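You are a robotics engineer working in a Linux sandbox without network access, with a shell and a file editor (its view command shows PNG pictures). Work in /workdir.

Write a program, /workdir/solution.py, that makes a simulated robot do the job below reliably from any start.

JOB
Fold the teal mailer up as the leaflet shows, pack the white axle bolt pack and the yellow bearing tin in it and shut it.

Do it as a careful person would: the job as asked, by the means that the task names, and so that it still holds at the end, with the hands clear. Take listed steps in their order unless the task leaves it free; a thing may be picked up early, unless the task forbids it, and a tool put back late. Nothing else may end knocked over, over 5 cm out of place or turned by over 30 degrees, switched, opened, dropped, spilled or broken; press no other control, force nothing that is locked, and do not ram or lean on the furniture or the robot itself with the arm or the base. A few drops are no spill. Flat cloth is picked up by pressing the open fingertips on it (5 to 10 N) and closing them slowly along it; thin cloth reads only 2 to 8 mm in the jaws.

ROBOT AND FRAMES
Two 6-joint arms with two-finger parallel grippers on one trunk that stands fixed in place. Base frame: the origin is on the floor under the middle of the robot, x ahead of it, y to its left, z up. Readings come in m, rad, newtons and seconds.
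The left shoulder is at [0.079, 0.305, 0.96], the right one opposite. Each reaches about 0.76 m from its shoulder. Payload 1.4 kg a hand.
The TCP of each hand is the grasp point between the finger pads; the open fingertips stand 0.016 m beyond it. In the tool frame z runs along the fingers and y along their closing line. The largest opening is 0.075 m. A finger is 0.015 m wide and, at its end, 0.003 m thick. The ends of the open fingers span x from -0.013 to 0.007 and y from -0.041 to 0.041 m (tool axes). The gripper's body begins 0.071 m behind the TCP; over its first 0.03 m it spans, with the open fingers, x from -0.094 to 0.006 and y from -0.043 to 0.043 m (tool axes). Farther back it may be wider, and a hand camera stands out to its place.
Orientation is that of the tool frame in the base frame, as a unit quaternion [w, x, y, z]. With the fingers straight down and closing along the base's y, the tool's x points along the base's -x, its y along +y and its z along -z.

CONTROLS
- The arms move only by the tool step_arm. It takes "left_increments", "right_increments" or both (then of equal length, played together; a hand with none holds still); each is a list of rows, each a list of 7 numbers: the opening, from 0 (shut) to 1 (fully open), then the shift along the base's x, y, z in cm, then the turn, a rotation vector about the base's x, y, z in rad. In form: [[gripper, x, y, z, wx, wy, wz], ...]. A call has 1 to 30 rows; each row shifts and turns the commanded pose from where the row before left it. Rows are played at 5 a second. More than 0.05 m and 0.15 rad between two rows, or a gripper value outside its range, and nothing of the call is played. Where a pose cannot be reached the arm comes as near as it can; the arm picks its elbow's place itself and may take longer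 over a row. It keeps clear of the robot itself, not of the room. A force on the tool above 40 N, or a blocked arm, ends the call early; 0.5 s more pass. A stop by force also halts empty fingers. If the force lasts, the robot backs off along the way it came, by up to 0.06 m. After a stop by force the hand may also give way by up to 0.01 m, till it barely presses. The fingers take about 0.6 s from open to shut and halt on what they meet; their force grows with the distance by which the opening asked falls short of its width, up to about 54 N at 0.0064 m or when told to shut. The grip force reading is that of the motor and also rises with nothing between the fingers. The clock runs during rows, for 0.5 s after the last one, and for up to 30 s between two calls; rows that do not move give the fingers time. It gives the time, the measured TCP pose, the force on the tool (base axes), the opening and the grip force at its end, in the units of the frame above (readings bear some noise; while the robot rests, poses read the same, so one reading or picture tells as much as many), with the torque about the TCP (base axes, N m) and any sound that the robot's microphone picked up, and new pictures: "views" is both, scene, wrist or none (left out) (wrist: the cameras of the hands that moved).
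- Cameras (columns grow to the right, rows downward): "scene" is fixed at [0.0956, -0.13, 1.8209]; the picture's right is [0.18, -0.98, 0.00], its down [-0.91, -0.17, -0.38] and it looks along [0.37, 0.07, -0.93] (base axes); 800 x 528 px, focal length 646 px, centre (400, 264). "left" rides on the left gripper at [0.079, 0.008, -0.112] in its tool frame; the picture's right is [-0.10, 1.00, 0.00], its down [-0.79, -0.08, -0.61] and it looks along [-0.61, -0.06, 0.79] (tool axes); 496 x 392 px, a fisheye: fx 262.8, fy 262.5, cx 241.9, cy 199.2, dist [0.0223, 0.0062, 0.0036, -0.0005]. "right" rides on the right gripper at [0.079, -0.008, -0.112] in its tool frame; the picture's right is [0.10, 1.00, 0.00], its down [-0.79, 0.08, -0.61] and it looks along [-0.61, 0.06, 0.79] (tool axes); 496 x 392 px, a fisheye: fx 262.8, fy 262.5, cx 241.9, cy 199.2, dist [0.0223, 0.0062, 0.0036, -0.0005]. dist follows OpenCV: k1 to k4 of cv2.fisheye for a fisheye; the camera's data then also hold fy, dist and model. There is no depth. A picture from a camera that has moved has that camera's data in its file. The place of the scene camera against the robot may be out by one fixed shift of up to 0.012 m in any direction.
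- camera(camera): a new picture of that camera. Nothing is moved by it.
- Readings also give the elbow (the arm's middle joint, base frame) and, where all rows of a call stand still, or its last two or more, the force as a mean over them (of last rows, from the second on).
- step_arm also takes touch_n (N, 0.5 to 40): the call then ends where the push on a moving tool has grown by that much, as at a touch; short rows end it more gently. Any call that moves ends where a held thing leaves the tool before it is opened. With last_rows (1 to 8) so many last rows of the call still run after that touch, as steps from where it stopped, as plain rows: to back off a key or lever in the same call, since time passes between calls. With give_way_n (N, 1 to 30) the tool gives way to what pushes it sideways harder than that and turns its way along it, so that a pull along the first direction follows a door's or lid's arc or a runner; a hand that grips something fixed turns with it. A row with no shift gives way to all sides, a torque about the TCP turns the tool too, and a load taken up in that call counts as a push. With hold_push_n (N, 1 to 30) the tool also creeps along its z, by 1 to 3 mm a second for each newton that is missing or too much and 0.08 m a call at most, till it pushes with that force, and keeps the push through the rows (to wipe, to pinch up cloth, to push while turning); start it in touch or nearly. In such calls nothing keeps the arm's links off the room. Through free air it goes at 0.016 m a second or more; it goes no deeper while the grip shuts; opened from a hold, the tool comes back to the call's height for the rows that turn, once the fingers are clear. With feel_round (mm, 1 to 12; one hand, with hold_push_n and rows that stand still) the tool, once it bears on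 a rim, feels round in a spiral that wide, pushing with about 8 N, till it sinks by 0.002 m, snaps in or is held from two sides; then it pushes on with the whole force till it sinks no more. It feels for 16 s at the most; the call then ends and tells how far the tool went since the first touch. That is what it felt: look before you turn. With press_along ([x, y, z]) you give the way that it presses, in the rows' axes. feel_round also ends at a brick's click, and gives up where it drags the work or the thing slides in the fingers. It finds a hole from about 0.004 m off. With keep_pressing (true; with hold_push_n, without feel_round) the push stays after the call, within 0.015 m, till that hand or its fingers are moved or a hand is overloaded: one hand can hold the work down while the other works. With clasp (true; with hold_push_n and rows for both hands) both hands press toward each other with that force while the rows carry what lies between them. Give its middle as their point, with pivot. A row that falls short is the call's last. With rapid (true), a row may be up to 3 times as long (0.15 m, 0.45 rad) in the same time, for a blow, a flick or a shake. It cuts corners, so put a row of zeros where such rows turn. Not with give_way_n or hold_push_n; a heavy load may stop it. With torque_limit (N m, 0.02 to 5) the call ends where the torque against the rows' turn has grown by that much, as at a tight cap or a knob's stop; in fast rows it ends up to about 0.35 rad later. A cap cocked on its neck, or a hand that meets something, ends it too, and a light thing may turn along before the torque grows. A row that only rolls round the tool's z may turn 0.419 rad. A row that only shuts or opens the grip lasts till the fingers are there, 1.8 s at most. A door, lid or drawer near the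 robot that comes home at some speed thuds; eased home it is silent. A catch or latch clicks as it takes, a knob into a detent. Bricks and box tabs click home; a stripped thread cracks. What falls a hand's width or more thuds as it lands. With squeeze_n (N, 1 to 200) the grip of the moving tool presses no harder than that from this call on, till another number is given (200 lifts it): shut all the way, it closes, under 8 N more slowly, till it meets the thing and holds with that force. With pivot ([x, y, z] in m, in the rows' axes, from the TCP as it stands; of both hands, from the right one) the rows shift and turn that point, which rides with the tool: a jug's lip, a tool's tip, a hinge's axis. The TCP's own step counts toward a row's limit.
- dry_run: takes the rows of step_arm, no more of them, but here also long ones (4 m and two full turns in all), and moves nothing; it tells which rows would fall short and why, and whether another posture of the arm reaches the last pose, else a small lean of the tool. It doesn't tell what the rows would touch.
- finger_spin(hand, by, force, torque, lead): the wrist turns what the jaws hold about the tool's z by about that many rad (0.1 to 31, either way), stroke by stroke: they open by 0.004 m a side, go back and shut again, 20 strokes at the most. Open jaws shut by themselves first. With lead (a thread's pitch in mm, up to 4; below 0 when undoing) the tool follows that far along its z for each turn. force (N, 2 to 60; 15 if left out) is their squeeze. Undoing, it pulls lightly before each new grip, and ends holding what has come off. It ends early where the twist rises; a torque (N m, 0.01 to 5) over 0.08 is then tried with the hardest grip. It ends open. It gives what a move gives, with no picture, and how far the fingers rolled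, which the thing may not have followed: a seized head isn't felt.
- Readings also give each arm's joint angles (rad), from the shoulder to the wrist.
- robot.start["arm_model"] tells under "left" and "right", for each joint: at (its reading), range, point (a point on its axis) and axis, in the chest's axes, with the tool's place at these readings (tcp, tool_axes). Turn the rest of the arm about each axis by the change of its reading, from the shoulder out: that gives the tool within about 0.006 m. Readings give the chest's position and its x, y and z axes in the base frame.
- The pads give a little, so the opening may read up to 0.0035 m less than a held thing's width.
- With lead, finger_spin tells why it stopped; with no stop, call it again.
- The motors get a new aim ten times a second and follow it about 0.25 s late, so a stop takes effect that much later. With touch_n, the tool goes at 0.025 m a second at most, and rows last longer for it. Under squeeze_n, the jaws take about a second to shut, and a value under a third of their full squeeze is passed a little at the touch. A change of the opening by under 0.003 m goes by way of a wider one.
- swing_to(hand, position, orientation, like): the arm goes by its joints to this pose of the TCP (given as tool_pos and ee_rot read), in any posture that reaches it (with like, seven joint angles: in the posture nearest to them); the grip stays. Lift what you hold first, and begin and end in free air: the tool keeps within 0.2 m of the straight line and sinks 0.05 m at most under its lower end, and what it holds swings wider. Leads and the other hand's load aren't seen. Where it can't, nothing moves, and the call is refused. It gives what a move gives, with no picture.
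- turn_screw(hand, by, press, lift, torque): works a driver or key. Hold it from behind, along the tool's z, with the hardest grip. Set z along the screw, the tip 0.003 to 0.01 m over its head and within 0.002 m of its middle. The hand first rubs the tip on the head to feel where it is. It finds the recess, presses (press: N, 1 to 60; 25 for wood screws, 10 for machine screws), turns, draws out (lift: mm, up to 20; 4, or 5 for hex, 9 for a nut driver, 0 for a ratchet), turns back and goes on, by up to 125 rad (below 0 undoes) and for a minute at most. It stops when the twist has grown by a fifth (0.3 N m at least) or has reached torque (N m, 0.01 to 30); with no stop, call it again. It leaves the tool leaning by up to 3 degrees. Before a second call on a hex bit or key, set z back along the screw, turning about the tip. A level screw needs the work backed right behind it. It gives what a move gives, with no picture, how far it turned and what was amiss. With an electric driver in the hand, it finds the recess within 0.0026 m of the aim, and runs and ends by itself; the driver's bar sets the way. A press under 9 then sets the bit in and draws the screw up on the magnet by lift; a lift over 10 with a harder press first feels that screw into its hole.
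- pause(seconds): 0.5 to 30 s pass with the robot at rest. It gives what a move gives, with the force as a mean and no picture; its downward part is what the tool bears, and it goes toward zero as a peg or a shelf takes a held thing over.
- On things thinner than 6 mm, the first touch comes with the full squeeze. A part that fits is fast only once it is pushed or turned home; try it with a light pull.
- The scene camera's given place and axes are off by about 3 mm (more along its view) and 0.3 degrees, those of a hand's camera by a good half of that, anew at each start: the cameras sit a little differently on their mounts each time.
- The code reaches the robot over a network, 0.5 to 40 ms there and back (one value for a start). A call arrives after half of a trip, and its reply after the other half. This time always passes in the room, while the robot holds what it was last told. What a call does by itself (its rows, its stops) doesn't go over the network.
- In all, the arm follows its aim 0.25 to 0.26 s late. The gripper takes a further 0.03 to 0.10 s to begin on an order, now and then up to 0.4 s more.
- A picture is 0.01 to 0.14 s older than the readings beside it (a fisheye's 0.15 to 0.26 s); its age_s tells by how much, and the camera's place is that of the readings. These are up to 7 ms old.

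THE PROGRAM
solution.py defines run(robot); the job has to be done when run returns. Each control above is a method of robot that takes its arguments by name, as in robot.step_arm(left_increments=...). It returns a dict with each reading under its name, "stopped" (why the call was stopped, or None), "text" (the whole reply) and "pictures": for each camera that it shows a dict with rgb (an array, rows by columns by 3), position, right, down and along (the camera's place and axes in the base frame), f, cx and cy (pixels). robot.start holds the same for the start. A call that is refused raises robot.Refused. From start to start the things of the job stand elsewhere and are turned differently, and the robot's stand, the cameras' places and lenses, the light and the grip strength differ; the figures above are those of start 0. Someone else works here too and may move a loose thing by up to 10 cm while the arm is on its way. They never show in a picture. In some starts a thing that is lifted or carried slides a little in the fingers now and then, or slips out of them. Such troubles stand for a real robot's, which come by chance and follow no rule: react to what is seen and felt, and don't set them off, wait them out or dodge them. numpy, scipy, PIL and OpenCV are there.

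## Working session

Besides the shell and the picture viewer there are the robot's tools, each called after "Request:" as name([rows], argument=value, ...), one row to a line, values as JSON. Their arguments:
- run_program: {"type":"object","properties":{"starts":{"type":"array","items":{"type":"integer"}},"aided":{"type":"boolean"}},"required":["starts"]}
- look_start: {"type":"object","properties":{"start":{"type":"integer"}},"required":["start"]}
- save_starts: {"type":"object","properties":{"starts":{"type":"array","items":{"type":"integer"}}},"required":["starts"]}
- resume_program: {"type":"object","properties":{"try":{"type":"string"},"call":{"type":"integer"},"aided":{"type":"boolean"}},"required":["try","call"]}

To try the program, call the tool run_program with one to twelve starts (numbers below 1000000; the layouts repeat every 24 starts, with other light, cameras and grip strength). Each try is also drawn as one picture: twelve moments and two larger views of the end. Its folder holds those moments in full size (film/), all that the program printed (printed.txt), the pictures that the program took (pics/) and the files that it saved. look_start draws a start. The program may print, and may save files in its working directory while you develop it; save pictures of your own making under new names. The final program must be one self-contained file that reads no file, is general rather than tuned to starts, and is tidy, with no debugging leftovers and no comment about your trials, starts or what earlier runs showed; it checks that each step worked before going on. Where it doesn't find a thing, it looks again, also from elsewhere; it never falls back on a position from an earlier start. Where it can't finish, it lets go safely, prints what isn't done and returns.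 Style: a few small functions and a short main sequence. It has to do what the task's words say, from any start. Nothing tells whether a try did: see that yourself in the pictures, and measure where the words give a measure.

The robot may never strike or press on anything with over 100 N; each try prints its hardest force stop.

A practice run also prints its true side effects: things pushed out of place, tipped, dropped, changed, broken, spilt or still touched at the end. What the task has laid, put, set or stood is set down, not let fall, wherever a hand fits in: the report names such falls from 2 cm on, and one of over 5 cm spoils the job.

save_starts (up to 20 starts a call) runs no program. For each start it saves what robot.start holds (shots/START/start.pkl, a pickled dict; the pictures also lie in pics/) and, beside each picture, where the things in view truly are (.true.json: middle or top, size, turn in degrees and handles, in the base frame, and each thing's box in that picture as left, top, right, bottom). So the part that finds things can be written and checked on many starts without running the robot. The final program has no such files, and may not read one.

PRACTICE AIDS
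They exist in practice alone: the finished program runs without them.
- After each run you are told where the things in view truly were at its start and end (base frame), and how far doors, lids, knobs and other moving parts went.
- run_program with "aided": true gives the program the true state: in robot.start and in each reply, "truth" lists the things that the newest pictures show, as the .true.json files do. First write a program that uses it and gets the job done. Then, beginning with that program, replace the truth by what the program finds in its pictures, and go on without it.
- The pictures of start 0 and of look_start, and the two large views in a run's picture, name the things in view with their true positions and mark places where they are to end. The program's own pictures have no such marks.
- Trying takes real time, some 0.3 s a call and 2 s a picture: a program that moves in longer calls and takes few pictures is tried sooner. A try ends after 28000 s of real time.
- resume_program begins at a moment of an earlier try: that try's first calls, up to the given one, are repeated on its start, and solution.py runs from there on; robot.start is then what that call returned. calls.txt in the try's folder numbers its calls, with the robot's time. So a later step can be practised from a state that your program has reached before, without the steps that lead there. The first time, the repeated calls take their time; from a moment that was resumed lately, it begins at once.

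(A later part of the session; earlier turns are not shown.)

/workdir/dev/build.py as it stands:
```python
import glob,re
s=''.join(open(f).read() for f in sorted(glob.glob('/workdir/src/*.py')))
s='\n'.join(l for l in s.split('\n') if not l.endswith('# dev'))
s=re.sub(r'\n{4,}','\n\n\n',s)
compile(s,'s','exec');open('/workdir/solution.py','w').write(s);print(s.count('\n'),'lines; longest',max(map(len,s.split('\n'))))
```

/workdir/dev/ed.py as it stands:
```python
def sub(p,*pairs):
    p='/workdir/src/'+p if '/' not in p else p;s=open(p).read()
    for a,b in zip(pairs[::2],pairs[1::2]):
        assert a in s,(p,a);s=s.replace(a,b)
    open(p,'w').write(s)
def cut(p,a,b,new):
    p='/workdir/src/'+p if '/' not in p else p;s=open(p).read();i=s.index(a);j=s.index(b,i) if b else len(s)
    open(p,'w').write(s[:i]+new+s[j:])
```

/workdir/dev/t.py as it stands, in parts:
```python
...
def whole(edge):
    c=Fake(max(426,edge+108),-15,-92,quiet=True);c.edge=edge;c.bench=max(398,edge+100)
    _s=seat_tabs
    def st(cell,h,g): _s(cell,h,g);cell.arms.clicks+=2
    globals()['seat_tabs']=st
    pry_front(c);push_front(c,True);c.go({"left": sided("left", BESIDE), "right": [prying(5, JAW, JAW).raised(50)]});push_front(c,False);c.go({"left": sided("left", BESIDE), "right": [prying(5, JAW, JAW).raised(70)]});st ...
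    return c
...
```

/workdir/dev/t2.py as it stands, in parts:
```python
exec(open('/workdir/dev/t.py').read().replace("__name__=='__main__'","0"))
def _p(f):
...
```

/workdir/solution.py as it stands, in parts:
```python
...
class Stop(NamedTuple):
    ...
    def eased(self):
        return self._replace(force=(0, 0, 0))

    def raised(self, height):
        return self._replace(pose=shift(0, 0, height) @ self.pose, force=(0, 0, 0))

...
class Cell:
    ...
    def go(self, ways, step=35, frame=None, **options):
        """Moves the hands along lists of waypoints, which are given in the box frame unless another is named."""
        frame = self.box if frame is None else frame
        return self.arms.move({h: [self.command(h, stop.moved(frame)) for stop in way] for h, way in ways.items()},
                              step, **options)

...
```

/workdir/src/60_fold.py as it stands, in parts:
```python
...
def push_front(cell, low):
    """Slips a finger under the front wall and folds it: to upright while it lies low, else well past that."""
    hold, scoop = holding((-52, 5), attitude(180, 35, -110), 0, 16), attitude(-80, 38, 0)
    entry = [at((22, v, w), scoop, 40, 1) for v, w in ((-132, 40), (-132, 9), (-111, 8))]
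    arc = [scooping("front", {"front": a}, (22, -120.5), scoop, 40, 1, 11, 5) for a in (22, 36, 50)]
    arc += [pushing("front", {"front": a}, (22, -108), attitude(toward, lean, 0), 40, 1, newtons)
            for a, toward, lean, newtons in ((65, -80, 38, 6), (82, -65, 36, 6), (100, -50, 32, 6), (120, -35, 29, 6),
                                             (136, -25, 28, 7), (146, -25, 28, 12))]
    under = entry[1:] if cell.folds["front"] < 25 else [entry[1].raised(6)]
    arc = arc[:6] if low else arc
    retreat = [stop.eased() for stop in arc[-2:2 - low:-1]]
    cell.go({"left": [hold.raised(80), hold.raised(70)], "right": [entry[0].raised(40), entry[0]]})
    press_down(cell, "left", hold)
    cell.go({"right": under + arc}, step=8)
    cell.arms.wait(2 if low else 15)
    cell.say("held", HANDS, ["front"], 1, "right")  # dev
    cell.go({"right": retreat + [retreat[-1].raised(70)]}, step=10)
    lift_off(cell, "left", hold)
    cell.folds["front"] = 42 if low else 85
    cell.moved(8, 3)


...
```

```bash
cd /workdir; python3 - <<'E'
exec(open('dev/ed.py').read())
sub('60_fold.py','''    arc = arc[:6] if low else arc
    retreat = [stop.eased() for stop in arc[-2:2 - low:-1]]
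''','''    arc, retreat = (arc[:6], arc[4:1:-1]) if low else (arc, arc[7:2:-1])
''','''cell.go({"right": retreat + [retreat[-1].raised(70)]}, step=10)''','''cell.go({"right": [stop.eased() for stop in retreat] + [retreat[-1].raised(70)]}, step=10)''')
sub('/workdir/dev/t.py','-15,-92,quiet=True','-15,-92,{"front":0},quiet=True')
E
python3 dev/t.py 220 2>&1 | grep -v "^fly\|^slide_to" | head -40 | cut -c1-170; python3 dev/build.py; rm -rf dev/src_066; cp -r src dev/src_066; cp solution.py dev/solution_066.py; sed -n '/^def pinch_corner/,/^# -.* the job/p' solution.py
```

```text
push_front:40 (60) [l front 8 @9f-2]
reach_under_lid:116 (78) [r table 7 @1body]
reach_under_lid:118 (79) [r table 7 @0body]
let_go:90 (84) [l front -1 @0f-2]
raise_back:131 (88) [l front 4 @1body]
raise_back:132 (94) [l front 4 @0body] [r right wing -1 @1f-2] [hands 23 @5]
raise_back:135 (97) [l front 4 @0body] [r right wing -1 @2f-1]
raise_back:136 (99) [l front 4 @0body]
push_back:149 (111) [r back 6 @7f-1] [r right wing -1 @4f-1]
push_back:153 (118) [r back 6 @0f-1]
fold_ear:208 (130) [r right front ear -0 @2f-2]
fold_ear:208 (146) [r right back ear -0 @2f-3]
fold_ear:209 (156) [r right back ear -1 @0f-2]
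fold_ear:213 (160) [r right front ear 7 @0f-3]
build_side:294 (183) [r right front ear 1 @4f-2] [r right wing 4 @0body] [r right outer -1 @4f-1] [r right top -1 @4f-2] [r right inner -1 @0f+1]
seat_tabs:245 (187) [r right top -1 @0f-2] [r right inner -1 @0f-3]
seat_tabs:245 (191) [r right top -1 @0f-2] [r right inner -1 @0f+3]
seat_tabs:245 (195) [r right front ear -1 @0f+2] [r right outer -1 @0f-2] [r right top -1 @0f-2] [r right inner -1 @0f+3]
seat_tabs:245 (199) [r right front ear -1 @0f-1] [r right top -1 @0f-3] [r right inner -1 @0f+4] [hands 23 @1]
seat_tabs:250 (200) [l front -1 @0f+2] [hands 23 @0]
seat_tabs:245 (204) [r right top -1 @0f+2] [r right inner -1 @0f+3]
seat_tabs:245 (208) [r right top -1 @0f-3] [r right inner -1 @0f-2] [hands 17 @1]
seat_tabs:250 (209) [l front -1 @0f+1] [hands 15 @0]
seat_tabs:245 (213) [r right top -1 @0f-3] [r right inner -1 @0f+3]
seat_tabs:245 (217) [r right outer -1 @0f-1] [r right top -1 @0f-3] [r right inner -1 @0f-3] [hands 9 @1]
seat_tabs:250 (218) [l front -1 @0f+1] [hands 8 @0]
seat_tabs:253 (224) [r right front ear -1 @0f-1] [r right top -1 @1f-3] [hands 8 @0]
fold_ear:208 (238) [l left front ear -0 @2f+2]
fold_ear:208 (254) [l left back ear -0 @2f+3]
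fold_ear:209 (264) [l left back ear -1 @0f+2]
fold_ear:213 (268) [l left front ear 7 @0f-3]
raise_side:260 (277) [r front -1 @0f-2] [r right top 5 @0f-3] [r right inner 5 @0f-3]
build_side:294 (291) [l left front ear 1 @4f+2] [l left outer -1 @4f+1] [l left top -1 @4f+2] [l left inner -1 @0f-1]
seat_tabs:245 (295) [l left top -1 @0f+2] [l left inner -1 @0f+3]
seat_tabs:245 (299) [l left top -1 @0f+2] [l left inner -1 @0f-3]
seat_tabs:245 (303) [l left front ear -1 @0f-2] [l left outer -1 @0f+2] [l left top -1 @0f+2] [l left inner -1 @0f-3]
seat_tabs:245 (307) [l left front ear -1 @0f-1] [l left top -1 @0f+3] [l left inner -1 @0f-4] [hands 23 @0]
seat_tabs:250 (308) [r front -1 @0f-2] [hands 23 @0]
seat_tabs:245 (312) [l left top -1 @0f-2] [l left inner -1 @0f-3]
seat_tabs:245 (316) [l left top -1 @0f+3] [l left inner -1 @0f+2] [hands 17 @1]
1638 lines; longest 120
def pinch_corner(cell):
    """Presses the tuck flap down past square, then pinches it against the lid; tells whether it is held so."""
    ajar = max(0, cell.folds["lid"] - 4)

    def astride(lid, tuck, back=0, down=0, opening=JAW):
        return fork(ajar + lid, tuck, 1, apply(turn(U, ajar), (0, back, -down)), opening)

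    entry = astride(-2, 44)
    press = [astride(*stage) for stage in ((3, 52, -.3, 0), (10, 60, -.4, .8), (16, 70, -.1, 1.8), (17, 80, .4, 2.7),
                                           (15, 92, 1.3, 3.7), (11, 104, 1.5, 4.2))]
    watching = at((70, -60 - ajar, 130), attitude(-80, 50, -80), JAW).mirrored()
    cell.go({"left": [watching], "right": [entry.moved(shift(u, 8, 14)) for u in (110, 0)]})
    cell.go({"right": [entry] + press}, step=6)
    if cell.here("right").tip[2] > press[-1].tip[2] - 12:
        lead = shift(cell.insist({"right": press[-1]}, (0, 1, 1), 5)["right"])
        pinch = [astride(11, 104, 1.3, 3.7, opening).moved(lead) for opening in (69, 62, 55)]
        cell.go({"right": pinch + [astride(11, 108, .8, 3, None), astride(12, 115, 0, 1.5, None)]}, step=8)
        cell.folds.update(lid=ajar + 11, tuck=112)
        cell.moved(5, 2)
        if cell.look("left", {"lid": 4}, ["tuck"]) and cell.folds["tuck"] > 80:
            return True
    here = cell.here("right", JAW)
    cell.go({"right": [here, here, withdrawn(here, 90, JAW)]}, step=15)
    return False


def lowering(lid):
    return fork(lid, 115, 1, (0, 0, -1.5 - lid / 40))


def tuck_in(cell):
    """Lowers the pinched lid, which may drag the mailer along, till the flap is inside the front wall."""
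    halfway = [lowering(lid) for lid in (22, 36, 50) if lid > cell.folds["lid"]]
    cell.go({"left": [BESIDE.mirrored()], "right": halfway}, step=16)
    cell.folds["lid"] = max(48, cell.folds["lid"])
    cell.moved(5, 2)
    cell.look("left", {"lid": 5, "tuck": 5})
    cell.go({"right": [lowering(62), lowering(73)]}, step=16)
    cell.go({"right": [fork(75, 100, -1, (0, 0, -5), 51, 20), fork(79, 100, -1, (0, 0, -5.5), 58, 0)]}, step=12)


def press_lid(cell):
    home = fork(90, 90, -1, (0, 0, -8), 58, -8)
    above = home.raised(130)._replace(opening=JAW)
    if cell.folds["lid"] > CAUGHT:
        cell.go({"right": [home.raised(70), home.raised(30)]})
    cell.go({"right": [home, home]}, step=6)
    cell.arms.wait(15)
    cell.go({"right": [home.eased(), home.raised(30)]}, step=10)
    cell.go({"right": [above, above.moved(shift(120, 0, 0))]})


def step_back(cell, holder, grip):
    let_go(cell, holder, grip, 40)
    cell.go({holder: sided(holder, at((170, -70, 90), attitude(0, 35, -20), 36))})
    stand_by(cell, [holder] if holder == "left" else HANDS)


def fold_flap(cell, hand, name, least, fold):
    """Folds a flap of the upright lid till it stays at the least angle, as seen from the front against the room."""
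    tip, opening = ((90, -20, 200), JAW) if name == "tuck" else ((25, -30, 135), 0)
    eye = at(tip, attitude(-90, 35, -90), opening)

    def folded():
        cell.fly({hand: sided(hand, BESIDE, eye.moved(shift(0, -25, 0)), eye)})
        angle = cell.angle(hand, name, {"lid": 3})
        cell.fly({hand: sided(hand, eye.moved(shift(0, -25, 0)), BESIDE)})
        cell.look(hand, {"lid": 2})
        return angle > least

    if not folded():
        until(folded, fold, f"the {name} does not stay folded", 4)


def fold_flaps(cell):
    """Folds the lid's wings and its tuck flap, and turns the mailer so that the right hand gets at their corner."""
    for hand in HANDS:
        holder = other(hand)
        grip = take_front(cell, holder, 42, 88, 38)
        slide_to(cell, holder, grip, 20 * SIDE[hand], -90 - 15 * SIDE[hand], 10)
        cell.track("scene", {"back": 2, "lid": 2})
        fold_flap(cell, hand, hand + " wing", 82, lambda: fold_wing(cell, hand))
        if hand == "right":
            fold_flap(cell, hand, "tuck", 42, lambda: crease_tuck(cell))
            slide_to(cell, holder, grip, 40, -116)
        step_back(cell, holder, grip)
    cell.track("right", {"back": 3, "lid": 4, "tuck": 5})


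def lid_angle(cell):
    """Measures the lid from the side, where it shows whether the tuck flap is in or out."""
    cell.fly({"left": [BESIDE.mirrored()], "right": [at((170, -30, 130), attitude(-10, 50, -60))]})
    cell.moved(8, 3)
    cell.folds.update(lid=45, tuck=68)
    if cell.angle("right", "lid", {"front": 3, "tuck": 8}) > CAUGHT:
        cell.folds.update(lid=90, tuck=90)
        cell.angle("right", "lid", {"front": 3})
    return cell.folds["lid"]


def shut(cell):
    for _ in range(5):
        if cell.folds["lid"] > CAUGHT:
            press_lid(cell)
        elif pinch_corner(cell):
            tuck_in(cell)
            press_lid(cell)
        lid = lid_angle(cell)
        if lid > 82:
            return
        if lid < 16:
            fold_flaps(cell)
    raise Trouble("the lid does not stay shut")


# ---------------------------------------------------------------- the job
```

Request:
run_program(starts=[91,92,93,94,95,96,97,98,100,101,102,103])

```text
start 91: the program ran to its end; ended at 856 s after 405 calls; force stops 0; side effects: none; picture: runs/066_start91/film.png
truly, at the start (base frame, m): teal mailer middle [0.441, -0.072, 0.741], turned 31.0 degrees; white axle bolt pack middle [0.31, -0.311, 0.751], turned 17.0 degrees; teal mailer inside top [0.439, -0.069, 0.743], turned 31.0 degrees; yellow bearing tin middle [0.486, 0.287, 0.75], turned -128.0 degrees; teal mailer lid middle [0.348, 0.082, 0.741], turned to -0.0 degrees (shut 90.0, open 0.0); teal mailer left outer wall middle [0.332, -0.139, 0.741], turned to 0.0 degrees (shut 90.0, open 0.0); teal mailer left front ear middle [0.384, -0.212, 0.741], turned to -0.0 degrees (shut 90.0, open 0.0); teal mailer left wall top middle [0.304, -0.156, 0.741], turned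 to 0.0 degrees (shut 90.0, open 0.0); teal mailer tuck flap middle [0.303, 0.155, 0.741], turned to -0.0 degrees (shut 90.0, open 0.0); teal mailer left inner wall middle [0.276, -0.173, 0.741], turned to 0.0 degrees (shut 90.0, open 0.0); teal mailer left lid wing middle [0.254, 0.027, 0.741], turned to 0.0 degrees (shut 90.0, open 0.0); teal mailer back wall middle [0.394, 0.006, 0.741], turned to -0.0 degrees (shut 90.0, open 0.0); teal mailer right lid wing middle [0.44, 0.14, 0.741], turned to 0.0 degrees (shut 90.0, open 0.0); teal mailer left back ear middle [0.29, -0.059, 0.741], turned to 0.0 degrees (shut 90.0, open 0.0); teal mailer front wall middle [0.489, -0.15, 0.741], turned to 0.0 degrees (shut 90.0, open 0.0); teal mailer right back ear middle [0.499, 0.068, 0.741], turned to 0.0 degrees (shut 90.0, open 0.0)
truly, at the end (base frame, m): teal mailer middle [0.398, 0.04, 0.741], turned -117.0 degrees; white axle bolt pack middle [0.386, 0.006, 0.754], turned -27.0 degrees; teal mailer inside top [0.401, 0.038, 0.743], turned -117.0 degrees; yellow bearing tin middle [0.416, 0.071, 0.753], turned -164.0 degrees; teal mailer right wall top middle [0.354, -0.045, 0.801], turned to 86.2 degrees (shut 90.0, open 0.0); teal mailer left wall top middle [0.442, 0.124, 0.8], turned to 92.2 degrees (shut 90.0, open 0.0); teal mailer right front ear middle [0.322, -0.028, 0.772], turned to 89.5 degrees (shut 90.0, open 0.0); teal mailer left outer wall middle [0.443, 0.127, 0.771], turned to 89.5 degrees (shut 90.0, open 0.0); teal mailer right outer wall middle [0.353, -0.048, 0.771], turned to 89.5 degrees (shut 90.0, open 0.0); teal mailer right inner wall middle [0.356, -0.041, 0.772], turned to 93.1 degrees (shut 90.0, open 0.0); teal mailer left inner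 wall middle [0.44, 0.121, 0.771], turned to 87.1 degrees (shut 90.0, open 0.0); teal mailer left lid wing middle [0.437, 0.116, 0.776], turned to 94.6 degrees (shut 90.0, open 0.0); teal mailer lid middle [0.398, 0.04, 0.798], turned to 90.9 degrees (shut 90.0, open 0.0); teal mailer tuck flap middle [0.345, 0.067, 0.77], turned to 88.5 degrees (shut 90.0, open 0.0); teal mailer front wall middle [0.341, 0.069, 0.771], turned to 84.8 degrees (shut 90.0, open 0.0); teal mailer back wall middle [0.452, 0.012, 0.771], turned to 91.3 degrees (shut 90.0, open 0.0)
truly, parts that move: teal mailer lid turns from 90 (shut) to 0 (open) degrees: -0 at the start, -3.3 to 90.9 on the way, 90.9 at the end; teal mailer left outer wall turns from 90 (shut) to 0 (open) degrees: 0 at the start, 0 to 90.5 on the way, 89.5 at the end; teal mailer left front ear turns from 90 (shut) to 0 (open) degrees: -0 at the start, -22.5 to 157.4 on the way, 89.5 at the end; teal mailer left wall top turns from 90 (shut) to 0 (open) degrees: 0 at the start, -0.4 to 97.9 on the way, 92.2 at the end; teal mailer tuck flap turns from 90 (shut) to 0 (open) degrees: -0 at the start, -2 to 120.9 on the way, 88.5 at the end; teal mailer left inner wall turns from 90 (shut) to 0 (open) degrees: 0 at the start, 0 to 111.6 on the way, 87.1 at the end; teal mailer left lid wing turns from 90 (shut) to 0 (open) degrees: 0 at the start, -0.3 to 160.1 on the way, 94.6 at the end; teal mailer back wall turns from 90 (shut) to 0 (open) degrees: -0 at the start, -0.1 to 148.3 on the way, 91.3 at the end
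The mailer is folded, packed and shut.

start 92: the program ran to its end; ended at 819 s after 389 calls; force stops 0; side effects: none; picture: runs/066_start92/film.png
truly, at the start (base frame, m): teal mailer middle [0.413, -0.085, 0.741], turned -124.0 degrees; white axle bolt pack middle [0.431, -0.38, 0.751], turned -166.0 degrees; teal mailer inside top [0.416, -0.087, 0.743], turned -124.0 degrees; yellow bearing tin middle [0.616, 0.332, 0.75], turned -154.0 degrees; teal mailer right front ear middle [0.271, -0.137, 0.741], turned to -0.0 degrees (shut 90.0, open 0.0); teal mailer right outer wall middle [0.342, -0.192, 0.741], turned to 0.0 degrees (shut 90.0, open 0.0); teal mailer right wall top middle [0.324, -0.219, 0.741], turned to 0.0 degrees (shut 90.0, open 0.0); teal mailer right inner wall middle [0.306, -0.246, 0.741], turned to 0.0 degrees (shut 90.0, open 0.0); teal mailer front wall middle [0.338, -0.035, 0.741], turned to 0.0 degrees (shut 90.0, open 0.0); teal mailer right back ear middle [0.42, -0.237, 0.741], turned to 0.0 degrees (shut 90.0, open 0.0); teal mailer back wall middle [0.489, -0.136, 0.741], turned to -0.0 degrees (shut 90.0, open 0.0); teal mailer right lid wing middle [0.504, -0.276, 0.741], turned to 0.0 degrees (shut 90.0, open 0.0); teal mailer left front ear middle [0.406, 0.066, 0.741], turned to -0.0 degrees (shut 90.0, open 0.0); teal mailer left outer wall middle [0.484, 0.021, 0.741], turned to 0.0 degrees (shut 90.0, open 0.0); teal mailer lid middle [0.563, -0.185, 0.741], turned to -0.0 degrees (shut 90.0, open 0.0); teal mailer left back ear middle [0.556, -0.033, 0.741], turned to 0.0 degrees (shut 90.0, open 0.0)
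truly, at the end (base frame, m): teal mailer middle [0.384, 0.037, 0.741], turned -118.0 degrees; white axle bolt pack middle [0.373, 0.004, 0.754], turned 153.0 degrees; teal mailer inside top [0.388, 0.035, 0.743], turned -118.0 degrees; yellow bearing tin middle [0.406, 0.07, 0.753], turned 165.0 degrees; teal mailer right wall top middle [0.34, -0.047, 0.801], turned to 83.2 degrees (shut 90.0, open 0.0); teal mailer left wall top middle [0.428, 0.122, 0.801], turned to 88.9 degrees (shut 90.0, open 0.0); teal mailer right front ear middle [0.307, -0.03, 0.772], turned to 89.5 degrees (shut 90.0, open 0.0); teal mailer right outer wall middle [0.339, -0.05, 0.771], turned to 89.6 degrees (shut 90.0, open 0.0); teal mailer right inner wall middle [0.342, -0.044, 0.772], turned to 96.0 degrees (shut 90.0, open 0.0); teal mailer left outer wall middle [0.43, 0.125, 0.771], turned to 89.5 degrees (shut 90.0, open 0.0); teal mailer left lid wing middle [0.424, 0.115, 0.776], turned to 89.1 degrees (shut 90.0, open 0.0); teal mailer left inner wall middle [0.426, 0.118, 0.772], turned to 90.4 degrees (shut 90.0, open 0.0); teal mailer lid middle [0.384, 0.037, 0.798], turned to 90.9 degrees (shut 90.0, open 0.0); teal mailer tuck flap middle [0.332, 0.064, 0.77], turned to 88.5 degrees (shut 90.0, open 0.0); teal mailer front wall middle [0.327, 0.067, 0.771], turned to 84.3 degrees (shut 90.0, open 0.0); teal mailer back wall middle [0.438, 0.009, 0.771], turned to 91.3 degrees (shut 90.0, open 0.0)
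truly, parts that move: teal mailer right front ear turns from 90 (shut) to 0 (open) degrees: -0 at the start, -14.2 to 161 on the way, 89.5 at the end; teal mailer right outer wall turns from 90 (shut) to 0 (open) degrees: 0 at the start, -0.2 to 90.6 on the way, 89.6 at the end; teal mailer right wall top turns from 90 (shut) to 0 (open) degrees: 0 at the start, -0.2 to 92.5 on the way, 83.2 at the end; teal mailer right inner wall turns from 90 (shut) to 0 (open) degrees: 0 at the start, 0 to 110.6 on the way, 96 at the end; teal mailer front wall turns from 90 (shut) to 0 (open) degrees: 0 at the start, 0 to 141.6 on the way, 84.3 at the end; teal mailer right back ear turns from 90 (shut) to 0 (open) degrees: 0 at the start, -29 to 151.3 on the way, 89.5 at the end; teal mailer back wall turns from 90 (shut) to 0 (open) degrees: -0 at the start, -0 to 148.3 on the way, 91.3 at the end; teal mailer right lid wing turns from 90 (shut) to 0 (open) degrees: 0 at the start, 0 to 156.5 on the way, 93.1 at the end
The mailer is folded, packed and shut.

start 93: the program ran to its end; ended at 785 s after 377 calls; force stops 0; side effects: none; picture: runs/066_start93/film.png
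truly, at the start (base frame, m): teal mailer middle [0.376, -0.039, 0.741], turned -112.0 degrees; white axle bolt pack middle [0.619, -0.283, 0.751], turned 136.0 degrees; teal mailer inside top [0.38, -0.041, 0.743], turned -112.0 degrees; yellow bearing tin middle [0.493, 0.261, 0.75], turned 113.0 degrees; teal mailer left front ear middle [0.338, 0.108, 0.741], turned to -0.0 degrees (shut 90.0, open 0.0); teal mailer left outer wall middle [0.423, 0.08, 0.741], turned to 0.0 degrees (shut 90.0, open 0.0); teal mailer front wall middle [0.292, -0.006, 0.741], turned to 0.0 degrees (shut 90.0, open 0.0); teal mailer left wall top middle [0.435, 0.11, 0.741], turned to 0.0 degrees (shut 90.0, open 0.0); teal mailer left inner wall middle [0.447, 0.14, 0.741], turned to 0.0 degrees (shut 90.0, open 0.0); teal mailer left back ear middle [0.504, 0.042, 0.741], turned to 0.0 degrees (shut 90.0, open 0.0); teal mailer back wall middle [0.461, -0.073, 0.741], turned to -0.0 degrees (shut 90.0, open 0.0); teal mailer right front ear middle [0.248, -0.12, 0.741], turned to -0.0 degrees (shut 90.0, open 0.0); paste pot middle [0.576, -0.485, 0.761], turned -100.0 degrees; teal mailer right outer wall middle [0.329, -0.158, 0.741], turned to 0.0 degrees (shut 90.0, open 0.0); teal mailer left lid wing middle [0.585, -0.005, 0.741], turned to 0.0 degrees (shut 90.0, open 0.0); teal mailer right wall top middle [0.317, -0.189, 0.741], turned to 0.0 degrees (shut 90.0, open 0.0)
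truly, at the end (base frame, m): teal mailer middle [0.387, 0.035, 0.741], turned -118.0 degrees; white axle bolt pack middle [0.377, 0.001, 0.754], turned 152.0 degrees; teal mailer inside top [0.39, 0.034, 0.743], turned -118.0 degrees; yellow bearing tin middle [0.408, 0.065, 0.753], turned 80.0 degrees; teal mailer right wall top middle [0.342, -0.048, 0.801], turned to 90.4 degrees (shut 90.0, open 0.0); teal mailer left wall top middle [0.432, 0.119, 0.8], turned to 92.4 degrees (shut 90.0, open 0.0); teal mailer right outer wall middle [0.34, -0.051, 0.771], turned to 89.5 degrees (shut 90.0, open 0.0); teal mailer right front ear middle [0.31, -0.031, 0.772], turned to 89.5 degrees (shut 90.0, open 0.0); teal mailer left outer wall middle [0.433, 0.122, 0.771], turned to 89.5 degrees (shut 90.0, open 0.0); teal mailer right lid wing middle [0.346, -0.04, 0.776], turned to 91.9 degrees (shut 90.0, open 0.0); teal mailer right inner wall middle [0.344, -0.045, 0.771], turned to 88.9 degrees (shut 90.0, open 0.0); teal mailer left inner wall middle [0.43, 0.116, 0.771], turned to 86.9 degrees (shut 90.0, open 0.0); teal mailer left lid wing middle [0.427, 0.111, 0.776], turned to 94.1 degrees (shut 90.0, open 0.0); teal mailer lid middle [0.387, 0.035, 0.798], turned to 90.9 degrees (shut 90.0, open 0.0); teal mailer tuck flap middle [0.335, 0.063, 0.77], turned to 88.5 degrees (shut 90.0, open 0.0); teal mailer front wall middle [0.33, 0.066, 0.771], turned to 84.8 degrees (shut 90.0, open 0.0)
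truly, parts that move: teal mailer left front ear turns from 90 (shut) to 0 (open) degrees: -0 at the start, -18.6 to 158.3 on the way, 89.5 at the end; teal mailer left outer wall turns from 90 (shut) to 0 (open) degrees: 0 at the start, 0 to 90.5 on the way, 89.5 at the end; teal mailer front wall turns from 90 (shut) to 0 (open) degrees: 0 at the start, 0 to 143 on the way, 84.8 at the end; teal mailer left wall top turns from 90 (shut) to 0 (open) degrees: 0 at the start, -0.4 to 94 on the way, 92.4 at the end; teal mailer left inner wall turns from 90 (shut) to 0 (open) degrees: 0 at the start, 0 to 111.6 on the way, 86.9 at the end; teal mailer left back ear turns from 90 (shut) to 0 (open) degrees: 0 at the start, -32 to 163.9 on the way, 89.5 at the end; teal mailer back wall turns from 90 (shut) to 0 (open) degrees: -0 at the start, -0 to 149 on the way, 91.3 at the end; teal mailer right front ear turns from 90 (shut) to 0 (open) degrees: -0 at the start, -18.6 to 166.5 on the way, 89.5 at the end
The mailer is folded, packed and shut.

start 94: the program ran to its end; ended at 785 s after 368 calls; force stops 0; side effects: none; picture: runs/066_start94/film.png
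truly, at the start (base frame, m): teal mailer middle [0.38, -0.128, 0.741], turned -66.0 degrees; white axle bolt pack middle [0.332, -0.472, 0.751], turned 141.0 degrees; teal mailer inside top [0.383, -0.126, 0.743], turned -66.0 degrees; yellow bearing tin middle [0.485, 0.183, 0.75], turned -94.0 degrees; teal mailer right front ear middle [0.349, -0.276, 0.741], turned to -0.0 degrees (shut 90.0, open 0.0); teal mailer right wall top middle [0.446, -0.274, 0.741], turned to 0.0 degrees (shut 90.0, open 0.0); teal mailer right outer wall middle [0.433, -0.244, 0.741], turned to 0.0 degrees (shut 90.0, open 0.0); teal mailer right inner wall middle [0.46, -0.304, 0.741], turned to 0.0 degrees (shut 90.0, open 0.0); teal mailer front wall middle [0.297, -0.165, 0.741], turned to 0.0 degrees (shut 90.0, open 0.0); teal mailer right back ear middle [0.512, -0.202, 0.741], turned to 0.0 degrees (shut 90.0, open 0.0); teal mailer back wall middle [0.463, -0.09, 0.741], turned to -0.0 degrees (shut 90.0, open 0.0); teal mailer left front ear middle [0.248, -0.053, 0.741], turned to -0.0 degrees (shut 90.0, open 0.0); teal mailer right lid wing middle [0.59, -0.152, 0.741], turned to 0.0 degrees (shut 90.0, open 0.0); teal mailer left outer wall middle [0.327, -0.011, 0.741], turned to 0.0 degrees (shut 90.0, open 0.0); paste pot middle [0.576, -0.535, 0.761], turned -100.0 degrees; teal mailer lid middle [0.544, -0.053, 0.741], turned to -0.0 degrees (shut 90.0, open 0.0)
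truly, at the end (base frame, m): teal mailer middle [0.374, 0.037, 0.741], turned -116.0 degrees; white axle bolt pack middle [0.363, 0.005, 0.754], turned 153.0 degrees; teal mailer inside top [0.378, 0.035, 0.743], turned -116.0 degrees; yellow bearing tin middle [0.4, 0.066, 0.753], turned -115.0 degrees; teal mailer right wall top middle [0.332, -0.048, 0.801], turned to 87.7 degrees (shut 90.0, open 0.0); teal mailer left wall top middle [0.417, 0.122, 0.8], turned to 90.9 degrees (shut 90.0, open 0.0); teal mailer right outer wall middle [0.331, -0.051, 0.771], turned to 89.5 degrees (shut 90.0, open 0.0); teal mailer right front ear middle [0.299, -0.032, 0.772], turned to 89.5 degrees (shut 90.0, open 0.0); teal mailer right inner wall middle [0.334, -0.045, 0.772], turned to 91.6 degrees (shut 90.0, open 0.0); teal mailer left outer wall middle [0.418, 0.125, 0.771], turned to 89.5 degrees (shut 90.0, open 0.0); teal mailer left inner wall middle [0.415, 0.119, 0.771], turned to 88.4 degrees (shut 90.0, open 0.0); teal mailer left lid wing middle [0.412, 0.114, 0.776], turned to 94.0 degrees (shut 90.0, open 0.0); teal mailer lid middle [0.375, 0.037, 0.798], turned to 90.9 degrees (shut 90.0, open 0.0); teal mailer tuck flap middle [0.321, 0.063, 0.77], turned to 88.5 degrees (shut 90.0, open 0.0); teal mailer front wall middle [0.317, 0.066, 0.771], turned to 84.6 degrees (shut 90.0, open 0.0)
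truly, parts that move: teal mailer right front ear turns from 90 (shut) to 0 (open) degrees: -0 at the start, -22.2 to 164.9 on the way, 89.5 at the end; teal mailer right wall top turns from 90 (shut) to 0 (open) degrees: 0 at the start, -0.4 to 90.9 on the way, 87.7 at the end; teal mailer right outer wall turns from 90 (shut) to 0 (open) degrees: 0 at the start, 0 to 90.7 on the way, 89.5 at the end; teal mailer right inner wall turns from 90 (shut) to 0 (open) degrees: 0 at the start, 0 to 110.7 on the way, 91.6 at the end; teal mailer front wall turns from 90 (shut) to 0 (open) degrees: 0 at the start, 0 to 144.3 on the way, 84.6 at the end; teal mailer right back ear turns from 90 (shut) to 0 (open) degrees: 0 at the start, -29.5 to 154.7 on the way, 89.6 at the end; teal mailer back wall turns from 90 (shut) to 0 (open) degrees: -0 at the start, -0 to 148.4 on the way, 91.3 at the end; teal mailer left front ear turns from 90 (shut) to 0 (open) degrees: -0 at the start, -22.2 to 162.3 on the way, 89.5 at the end
The mailer is folded, packed and shut.

start 95: the program ran to its end; ended at 816 s after 386 calls; force stops 0; side effects: none; picture: runs/066_start95/film.png
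truly, at the start (base frame, m): teal mailer middle [0.471, -0.057, 0.741], turned -126.0 degrees; white axle bolt pack middle [0.454, -0.407, 0.751], turned -25.0 degrees; teal mailer inside top [0.474, -0.059, 0.743], turned -126.0 degrees; yellow bearing tin middle [0.507, 0.187, 0.75], turned 114.0 degrees; teal mailer right inner wall middle [0.357, -0.213, 0.741], turned to 0.0 degrees (shut 90.0, open 0.0); teal mailer right wall top middle [0.376, -0.187, 0.741], turned to 0.0 degrees (shut 90.0, open 0.0); teal mailer right outer wall middle [0.396, -0.16, 0.741], turned to 0.0 degrees (shut 90.0, open 0.0); teal mailer front wall middle [0.397, -0.003, 0.741], turned to 0.0 degrees (shut 90.0, open 0.0); teal mailer right front ear middle [0.326, -0.103, 0.741], turned to -0.0 degrees (shut 90.0, open 0.0); teal mailer right back ear middle [0.472, -0.208, 0.741], turned to 0.0 degrees (shut 90.0, open 0.0); teal mailer left front ear middle [0.47, 0.095, 0.741], turned to -0.0 degrees (shut 90.0, open 0.0); teal mailer left outer wall middle [0.546, 0.047, 0.741], turned to 0.0 degrees (shut 90.0, open 0.0); teal mailer right lid wing middle [0.554, -0.251, 0.741], turned to 0.0 degrees (shut 90.0, open 0.0); teal mailer back wall middle [0.545, -0.11, 0.741], turned to -0.0 degrees (shut 90.0, open 0.0); teal mailer left wall top middle [0.565, 0.074, 0.741], turned to 0.0 degrees (shut 90.0, open 0.0); teal mailer left inner wall middle [0.584, 0.1, 0.741], turned to 0.0 degrees (shut 90.0, open 0.0)
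truly, at the end (base frame, m): teal mailer middle [0.37, 0.042, 0.741], turned -119.0 degrees; white axle bolt pack middle [0.357, 0.007, 0.754], turned -29.0 degrees; teal mailer inside top [0.373, 0.04, 0.743], turned -119.0 degrees; yellow bearing tin middle [0.39, 0.072, 0.753], turned 89.0 degrees; teal mailer left wall top middle [0.416, 0.125, 0.801], turned to 84.4 degrees (shut 90.0, open 0.0); teal mailer right wall top middle [0.323, -0.041, 0.801], turned to 84.9 degrees (shut 90.0, open 0.0); teal mailer left outer wall middle [0.418, 0.128, 0.771], turned to 89.6 degrees (shut 90.0, open 0.0); teal mailer right front ear middle [0.291, -0.023, 0.772], turned to 89.8 degrees (shut 90.0, open 0.0); teal mailer right outer wall middle [0.322, -0.044, 0.771], turned to 89.6 degrees (shut 90.0, open 0.0); teal mailer left lid wing middle [0.412, 0.118, 0.776], turned to 89.4 degrees (shut 90.0, open 0.0); teal mailer left inner wall middle [0.415, 0.122, 0.772], turned to 94.9 degrees (shut 90.0, open 0.0); teal mailer right inner wall middle [0.325, -0.038, 0.772], turned to 94.4 degrees (shut 90.0, open 0.0); teal mailer right lid wing middle [0.328, -0.032, 0.776], turned to 94.0 degrees (shut 90.0, open 0.0); teal mailer lid middle [0.37, 0.042, 0.798], turned to 90.9 degrees (shut 90.0, open 0.0); teal mailer tuck flap middle [0.318, 0.071, 0.77], turned to 88.5 degrees (shut 90.0, open 0.0); teal mailer front wall middle [0.314, 0.074, 0.771], turned to 84.1 degrees (shut 90.0, open 0.0)
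truly, parts that move: teal mailer right inner wall turns from 90 (shut) to 0 (open) degrees: 0 at the start, 0 to 110.2 on the way, 94.4 at the end; teal mailer right wall top turns from 90 (shut) to 0 (open) degrees: 0 at the start, -0.2 to 97.8 on the way, 84.9 at the end; teal mailer right outer wall turns from 90 (shut) to 0 (open) degrees: 0 at the start, 0 to 90.7 on the way, 89.6 at the end; teal mailer front wall turns from 90 (shut) to 0 (open) degrees: 0 at the start, 0 to 144.3 on the way, 84.1 at the end; teal mailer right front ear turns from 90 (shut) to 0 (open) degrees: -0 at the start, -22.4 to 165.1 on the way, 89.8 at the end; teal mailer right back ear turns from 90 (shut) to 0 (open) degrees: 0 at the start, -29.5 to 157.2 on the way, 89.5 at the end; teal mailer left front ear turns from 90 (shut) to 0 (open) degrees: -0 at the start, -22.4 to 161 on the way, 89.7 at the end; teal mailer left outer wall turns from 90 (shut) to 0 (open) degrees: 0 at the start, 0 to 90.5 on the way, 89.6 at the end
The mailer is folded, packed and shut.

start 96: the program ran to its end; ended at 788 s after 372 calls; force stops 0; side effects: none; picture: runs/066_start96/film.png
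truly, at the start (base frame, m): teal mailer middle [0.464, -0.208, 0.741], turned -88.0 degrees; white axle bolt pack middle [0.382, -0.481, 0.751], turned 13.0 degrees; teal mailer inside top [0.468, -0.208, 0.743], turned -88.0 degrees; yellow bearing tin middle [0.441, 0.241, 0.75], turned -148.0 degrees; teal mailer right front ear middle [0.38, -0.334, 0.741], turned to -0.0 degrees (shut 90.0, open 0.0); teal mailer front wall middle [0.374, -0.211, 0.741], turned to 0.0 degrees (shut 90.0, open 0.0); teal mailer right outer wall middle [0.47, -0.336, 0.741], turned to 0.0 degrees (shut 90.0, open 0.0); teal mailer right wall top middle [0.471, -0.369, 0.741], turned to 0.0 degrees (shut 90.0, open 0.0); teal mailer right inner wall middle [0.472, -0.401, 0.741], turned to 0.0 degrees (shut 90.0, open 0.0); teal mailer right back ear middle [0.559, -0.326, 0.741], turned to 0.0 degrees (shut 90.0, open 0.0); teal mailer left front ear middle [0.37, -0.089, 0.741], turned to -0.0 degrees (shut 90.0, open 0.0); teal mailer back wall middle [0.556, -0.204, 0.741], turned to -0.0 degrees (shut 90.0, open 0.0); teal mailer left outer wall middle [0.459, -0.08, 0.741], turned to 0.0 degrees (shut 90.0, open 0.0); teal mailer right lid wing middle [0.65, -0.309, 0.741], turned to 0.0 degrees (shut 90.0, open 0.0); teal mailer left wall top middle [0.458, -0.047, 0.741], turned to 0.0 degrees (shut 90.0, open 0.0); teal mailer left back ear middle [0.549, -0.082, 0.741], turned to 0.0 degrees (shut 90.0, open 0.0)
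truly, at the end (base frame, m): teal mailer middle [0.385, 0.031, 0.741], turned -117.0 degrees; white axle bolt pack middle [0.373, -0.007, 0.754], turned -27.0 degrees; yellow bearing tin middle [0.408, 0.058, 0.753], turned -176.0 degrees; teal mailer right wall top middle [0.342, -0.054, 0.8], turned to 91.6 degrees (shut 90.0, open 0.0); teal mailer left wall top middle [0.428, 0.116, 0.8], turned to 92.2 degrees (shut 90.0, open 0.0); teal mailer right outer wall middle [0.341, -0.057, 0.771], turned to 89.5 degrees (shut 90.0, open 0.0); teal mailer right front ear middle [0.309, -0.037, 0.772], turned to 89.5 degrees (shut 90.0, open 0.0); teal mailer left outer wall middle [0.429, 0.119, 0.771], turned to 89.5 degrees (shut 90.0, open 0.0); teal mailer right lid wing middle [0.346, -0.046, 0.776], turned to 91.8 degrees (shut 90.0, open 0.0); teal mailer right inner wall middle [0.344, -0.05, 0.771], turned to 87.7 degrees (shut 90.0, open 0.0); teal mailer left lid wing middle [0.424, 0.109, 0.776], turned to 91.3 degrees (shut 90.0, open 0.0); teal mailer left inner wall middle [0.426, 0.113, 0.771], turned to 87.1 degrees (shut 90.0, open 0.0); teal mailer lid middle [0.385, 0.031, 0.798], turned to 90.9 degrees (shut 90.0, open 0.0); teal mailer tuck flap middle [0.332, 0.058, 0.77], turned to 88.5 degrees (shut 90.0, open 0.0); teal mailer front wall middle [0.328, 0.06, 0.771], turned to 84.8 degrees (shut 90.0, open 0.0); teal mailer back wall middle [0.439, 0.004, 0.771], turned to 91.3 degrees (shut 90.0, open 0.0)
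truly, parts that move: teal mailer right front ear turns from 90 (shut) to 0 (open) degrees: -0 at the start, -14.3 to 160.1 on the way, 89.5 at the end; teal mailer front wall turns from 90 (shut) to 0 (open) degrees: 0 at the start, 0 to 141.6 on the way, 84.8 at the end; teal mailer right outer wall turns from 90 (shut) to 0 (open) degrees: 0 at the start, -0.1 to 90.6 on the way, 89.5 at the end; teal mailer right wall top turns from 90 (shut) to 0 (open) degrees: 0 at the start, -0.2 to 94 on the way, 91.6 at the end; teal mailer right inner wall turns from 90 (shut) to 0 (open) degrees: 0 at the start, 0 to 111.3 on the way, 87.7 at the end; teal mailer right back ear turns from 90 (shut) to 0 (open) degrees: 0 at the start, -28 to 151.7 on the way, 89.5 at the end; teal mailer left front ear turns from 90 (shut) to 0 (open) degrees: -0 at the start, -14.3 to 166.7 on the way, 89.5 at the end; teal mailer back wall turns from 90 (shut) to 0 (open) degrees: -0 at the start, -0 to 148.1 on the way, 91.3 at the end
The mailer is folded, packed and shut.

start 97: the program ran to its end; ended at 821 s after 385 calls; force stops 0; side effects: none; picture: runs/066_start97/film.png
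truly, at the start (base frame, m): teal mailer middle [0.412, -0.049, 0.741], turned -120.0 degrees; white axle bolt pack middle [0.381, -0.437, 0.751], turned -165.0 degrees; teal mailer inside top [0.415, -0.051, 0.743], turned -120.0 degrees; yellow bearing tin middle [0.49, 0.273, 0.75], turned -167.0 degrees; teal mailer left front ear middle [0.394, 0.102, 0.741], turned to -0.0 degrees (shut 90.0, open 0.0); teal mailer front wall middle [0.333, -0.004, 0.741], turned to 0.0 degrees (shut 90.0, open 0.0); teal mailer right front ear middle [0.274, -0.111, 0.741], turned to -0.0 degrees (shut 90.0, open 0.0); teal mailer right wall top middle [0.333, -0.189, 0.741], turned to 0.0 degrees (shut 90.0, open 0.0); teal mailer right outer wall middle [0.349, -0.16, 0.741], turned to 0.0 degrees (shut 90.0, open 0.0); teal mailer right inner wall middle [0.317, -0.217, 0.741], turned to 0.0 degrees (shut 90.0, open 0.0); teal mailer left outer wall middle [0.475, 0.062, 0.741], turned to 0.0 degrees (shut 90.0, open 0.0); teal mailer left wall top middle [0.491, 0.091, 0.741], turned to 0.0 degrees (shut 90.0, open 0.0); teal mailer left inner wall middle [0.507, 0.119, 0.741], turned to 0.0 degrees (shut 90.0, open 0.0); teal mailer right back ear middle [0.43, -0.2, 0.741], turned to 0.0 degrees (shut 90.0, open 0.0); teal mailer left back ear middle [0.55, 0.013, 0.741], turned to 0.0 degrees (shut 90.0, open 0.0); teal mailer back wall middle [0.491, -0.094, 0.741], turned to -0.0 degrees (shut 90.0, open 0.0)
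truly, at the end (base frame, m): teal mailer middle [0.388, 0.038, 0.741], turned -117.0 degrees; white axle bolt pack middle [0.377, 0.003, 0.754], turned 153.0 degrees; teal mailer inside top [0.392, 0.036, 0.743], turned -117.0 degrees; yellow bearing tin middle [0.406, 0.069, 0.753], turned 159.0 degrees; teal mailer right wall top middle [0.345, -0.047, 0.801], turned to 84.6 degrees (shut 90.0, open 0.0); teal mailer left wall top middle [0.432, 0.122, 0.8], turned to 90.9 degrees (shut 90.0, open 0.0); teal mailer left outer wall middle [0.433, 0.125, 0.771], turned to 89.5 degrees (shut 90.0, open 0.0); teal mailer right outer wall middle [0.343, -0.05, 0.771], turned to 89.5 degrees (shut 90.0, open 0.0); teal mailer right front ear middle [0.312, -0.03, 0.772], turned to 89.5 degrees (shut 90.0, open 0.0); teal mailer right inner wall middle [0.346, -0.044, 0.772], turned to 94.7 degrees (shut 90.0, open 0.0); teal mailer left inner wall middle [0.43, 0.119, 0.771], turned to 88.4 degrees (shut 90.0, open 0.0); teal mailer left lid wing middle [0.427, 0.114, 0.776], turned to 94.4 degrees (shut 90.0, open 0.0); teal mailer right lid wing middle [0.349, -0.038, 0.776], turned to 94.3 degrees (shut 90.0, open 0.0); teal mailer lid middle [0.388, 0.038, 0.798], turned to 90.9 degrees (shut 90.0, open 0.0); teal mailer tuck flap middle [0.336, 0.065, 0.77], turned to 88.5 degrees (shut 90.0, open 0.0); teal mailer front wall middle [0.331, 0.067, 0.771], turned to 84.6 degrees (shut 90.0, open 0.0)
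truly, parts that move: teal mailer left front ear turns from 90 (shut) to 0 (open) degrees: -0 at the start, -27.9 to 161.2 on the way, 89.5 at the end; teal mailer front wall turns from 90 (shut) to 0 (open) degrees: 0 at the start, 0 to 146.9 on the way, 84.6 at the end; teal mailer right front ear turns from 90 (shut) to 0 (open) degrees: -0 at the start, -27.9 to 159.9 on the way, 89.5 at the end; teal mailer right wall top turns from 90 (shut) to 0 (open) degrees: 0 at the start, -0.2 to 94.8 on the way, 84.6 at the end; teal mailer right outer wall turns from 90 (shut) to 0 (open) degrees: 0 at the start, 0 to 90.5 on the way, 89.5 at the end; teal mailer right inner wall turns from 90 (shut) to 0 (open) degrees: 0 at the start, 0 to 111 on the way, 94.7 at the end; teal mailer left outer wall turns from 90 (shut) to 0 (open) degrees: 0 at the start, 0 to 90.5 on the way, 89.5 at the end; teal mailer left wall top turns from 90 (shut) to 0 (open) degrees: 0 at the start, -0.4 to 96.9 on the way, 90.9 at the end
The mailer is folded, packed and shut.

start 98: the program ran to its end; ended at 805 s after 383 calls; force stops 0; side effects: none; picture: runs/066_start98/film.png
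truly, at the start (base frame, m): teal mailer middle [0.376, 0.098, 0.741], turned -113.0 degrees; white axle bolt pack middle [0.557, -0.159, 0.751], turned 22.0 degrees; teal mailer inside top [0.38, 0.096, 0.743], turned -113.0 degrees; yellow bearing tin middle [0.471, 0.331, 0.75], turned -158.0 degrees; teal mailer left front ear middle [0.341, 0.245, 0.741], turned to -0.0 degrees (shut 90.0, open 0.0); teal mailer right wall top middle [0.314, -0.051, 0.741], turned to 0.0 degrees (shut 90.0, open 0.0); teal mailer right inner wall middle [0.301, -0.08, 0.741], turned to 0.0 degrees (shut 90.0, open 0.0); teal mailer right front ear middle [0.246, 0.02, 0.741], turned to -0.0 degrees (shut 90.0, open 0.0); teal mailer right outer wall middle [0.326, -0.02, 0.741], turned to 0.0 degrees (shut 90.0, open 0.0); teal mailer front wall middle [0.293, 0.133, 0.741], turned to 0.0 degrees (shut 90.0, open 0.0); teal mailer left outer wall middle [0.426, 0.216, 0.741], turned to 0.0 degrees (shut 90.0, open 0.0); teal mailer left wall top middle [0.439, 0.246, 0.741], turned to 0.0 degrees (shut 90.0, open 0.0); teal mailer left inner wall middle [0.451, 0.276, 0.741], turned to 0.0 degrees (shut 90.0, open 0.0); teal mailer right back ear middle [0.411, -0.05, 0.741], turned to 0.0 degrees (shut 90.0, open 0.0); teal mailer left back ear middle [0.506, 0.175, 0.741], turned to 0.0 degrees (shut 90.0, open 0.0); teal mailer back wall middle [0.46, 0.062, 0.741], turned to -0.0 degrees (shut 90.0, open 0.0)
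truly, at the end (base frame, m): teal mailer middle [0.382, 0.037, 0.741], turned -119.0 degrees; white axle bolt pack middle [0.369, 0.004, 0.754], turned -28.0 degrees; teal mailer inside top [0.385, 0.035, 0.743], turned -119.0 degrees; yellow bearing tin middle [0.404, 0.069, 0.753], turned 160.0 degrees; teal mailer left wall top middle [0.428, 0.12, 0.8], turned to 92.0 degrees (shut 90.0, open 0.0); teal mailer right wall top middle [0.336, -0.046, 0.801], turned to 90.2 degrees (shut 90.0, open 0.0); teal mailer left outer wall middle [0.429, 0.123, 0.771], turned to 89.5 degrees (shut 90.0, open 0.0); teal mailer right outer wall middle [0.334, -0.049, 0.771], turned to 89.5 degrees (shut 90.0, open 0.0); teal mailer right front ear middle [0.304, -0.029, 0.772], turned to 89.5 degrees (shut 90.0, open 0.0); teal mailer left lid wing middle [0.423, 0.112, 0.776], turned to 93.2 degrees (shut 90.0, open 0.0); teal mailer left inner wall middle [0.426, 0.117, 0.771], turned to 87.3 degrees (shut 90.0, open 0.0); teal mailer right inner wall middle [0.338, -0.043, 0.771], turned to 89.1 degrees (shut 90.0, open 0.0); teal mailer lid middle [0.382, 0.037, 0.798], turned to 90.9 degrees (shut 90.0, open 0.0); teal mailer tuck flap middle [0.33, 0.065, 0.77], turned to 88.5 degrees (shut 90.0, open 0.0); teal mailer front wall middle [0.326, 0.068, 0.771], turned to 84.8 degrees (shut 90.0, open 0.0); teal mailer back wall middle [0.435, 0.008, 0.771], turned to 91.3 degrees (shut 90.0, open 0.0)
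truly, parts that move: teal mailer left front ear turns from 90 (shut) to 0 (open) degrees: -0 at the start, -20.2 to 162.4 on the way, 89.5 at the end; teal mailer right wall top turns from 90 (shut) to 0 (open) degrees: 0 at the start, 0 to 94.3 on the way, 90.2 at the end; teal mailer right inner wall turns from 90 (shut) to 0 (open) degrees: 0 at the start, 0 to 110.9 on the way, 89.1 at the end; teal mailer right front ear turns from 90 (shut) to 0 (open) degrees: -0 at the start, -20.2 to 165.8 on the way, 89.5 at the end; teal mailer right outer wall turns from 90 (shut) to 0 (open) degrees: 0 at the start, -0.1 to 90.6 on the way, 89.5 at the end; teal mailer front wall turns from 90 (shut) to 0 (open) degrees: 0 at the start, 0 to 143.5 on the way, 84.8 at the end; teal mailer left outer wall turns from 90 (shut) to 0 (open) degrees: 0 at the start, 0 to 90.5 on the way, 89.5 at the end; teal mailer left wall top turns from 90 (shut) to 0 (open) degrees: 0 at the start, -0.3 to 97.9 on the way, 92 at the end
The mailer is folded, packed and shut.

start 100: the program ran to its end; ended at 141 s after 85 calls; force stops 0; side effects: none; picture: runs/066_start100/film.png
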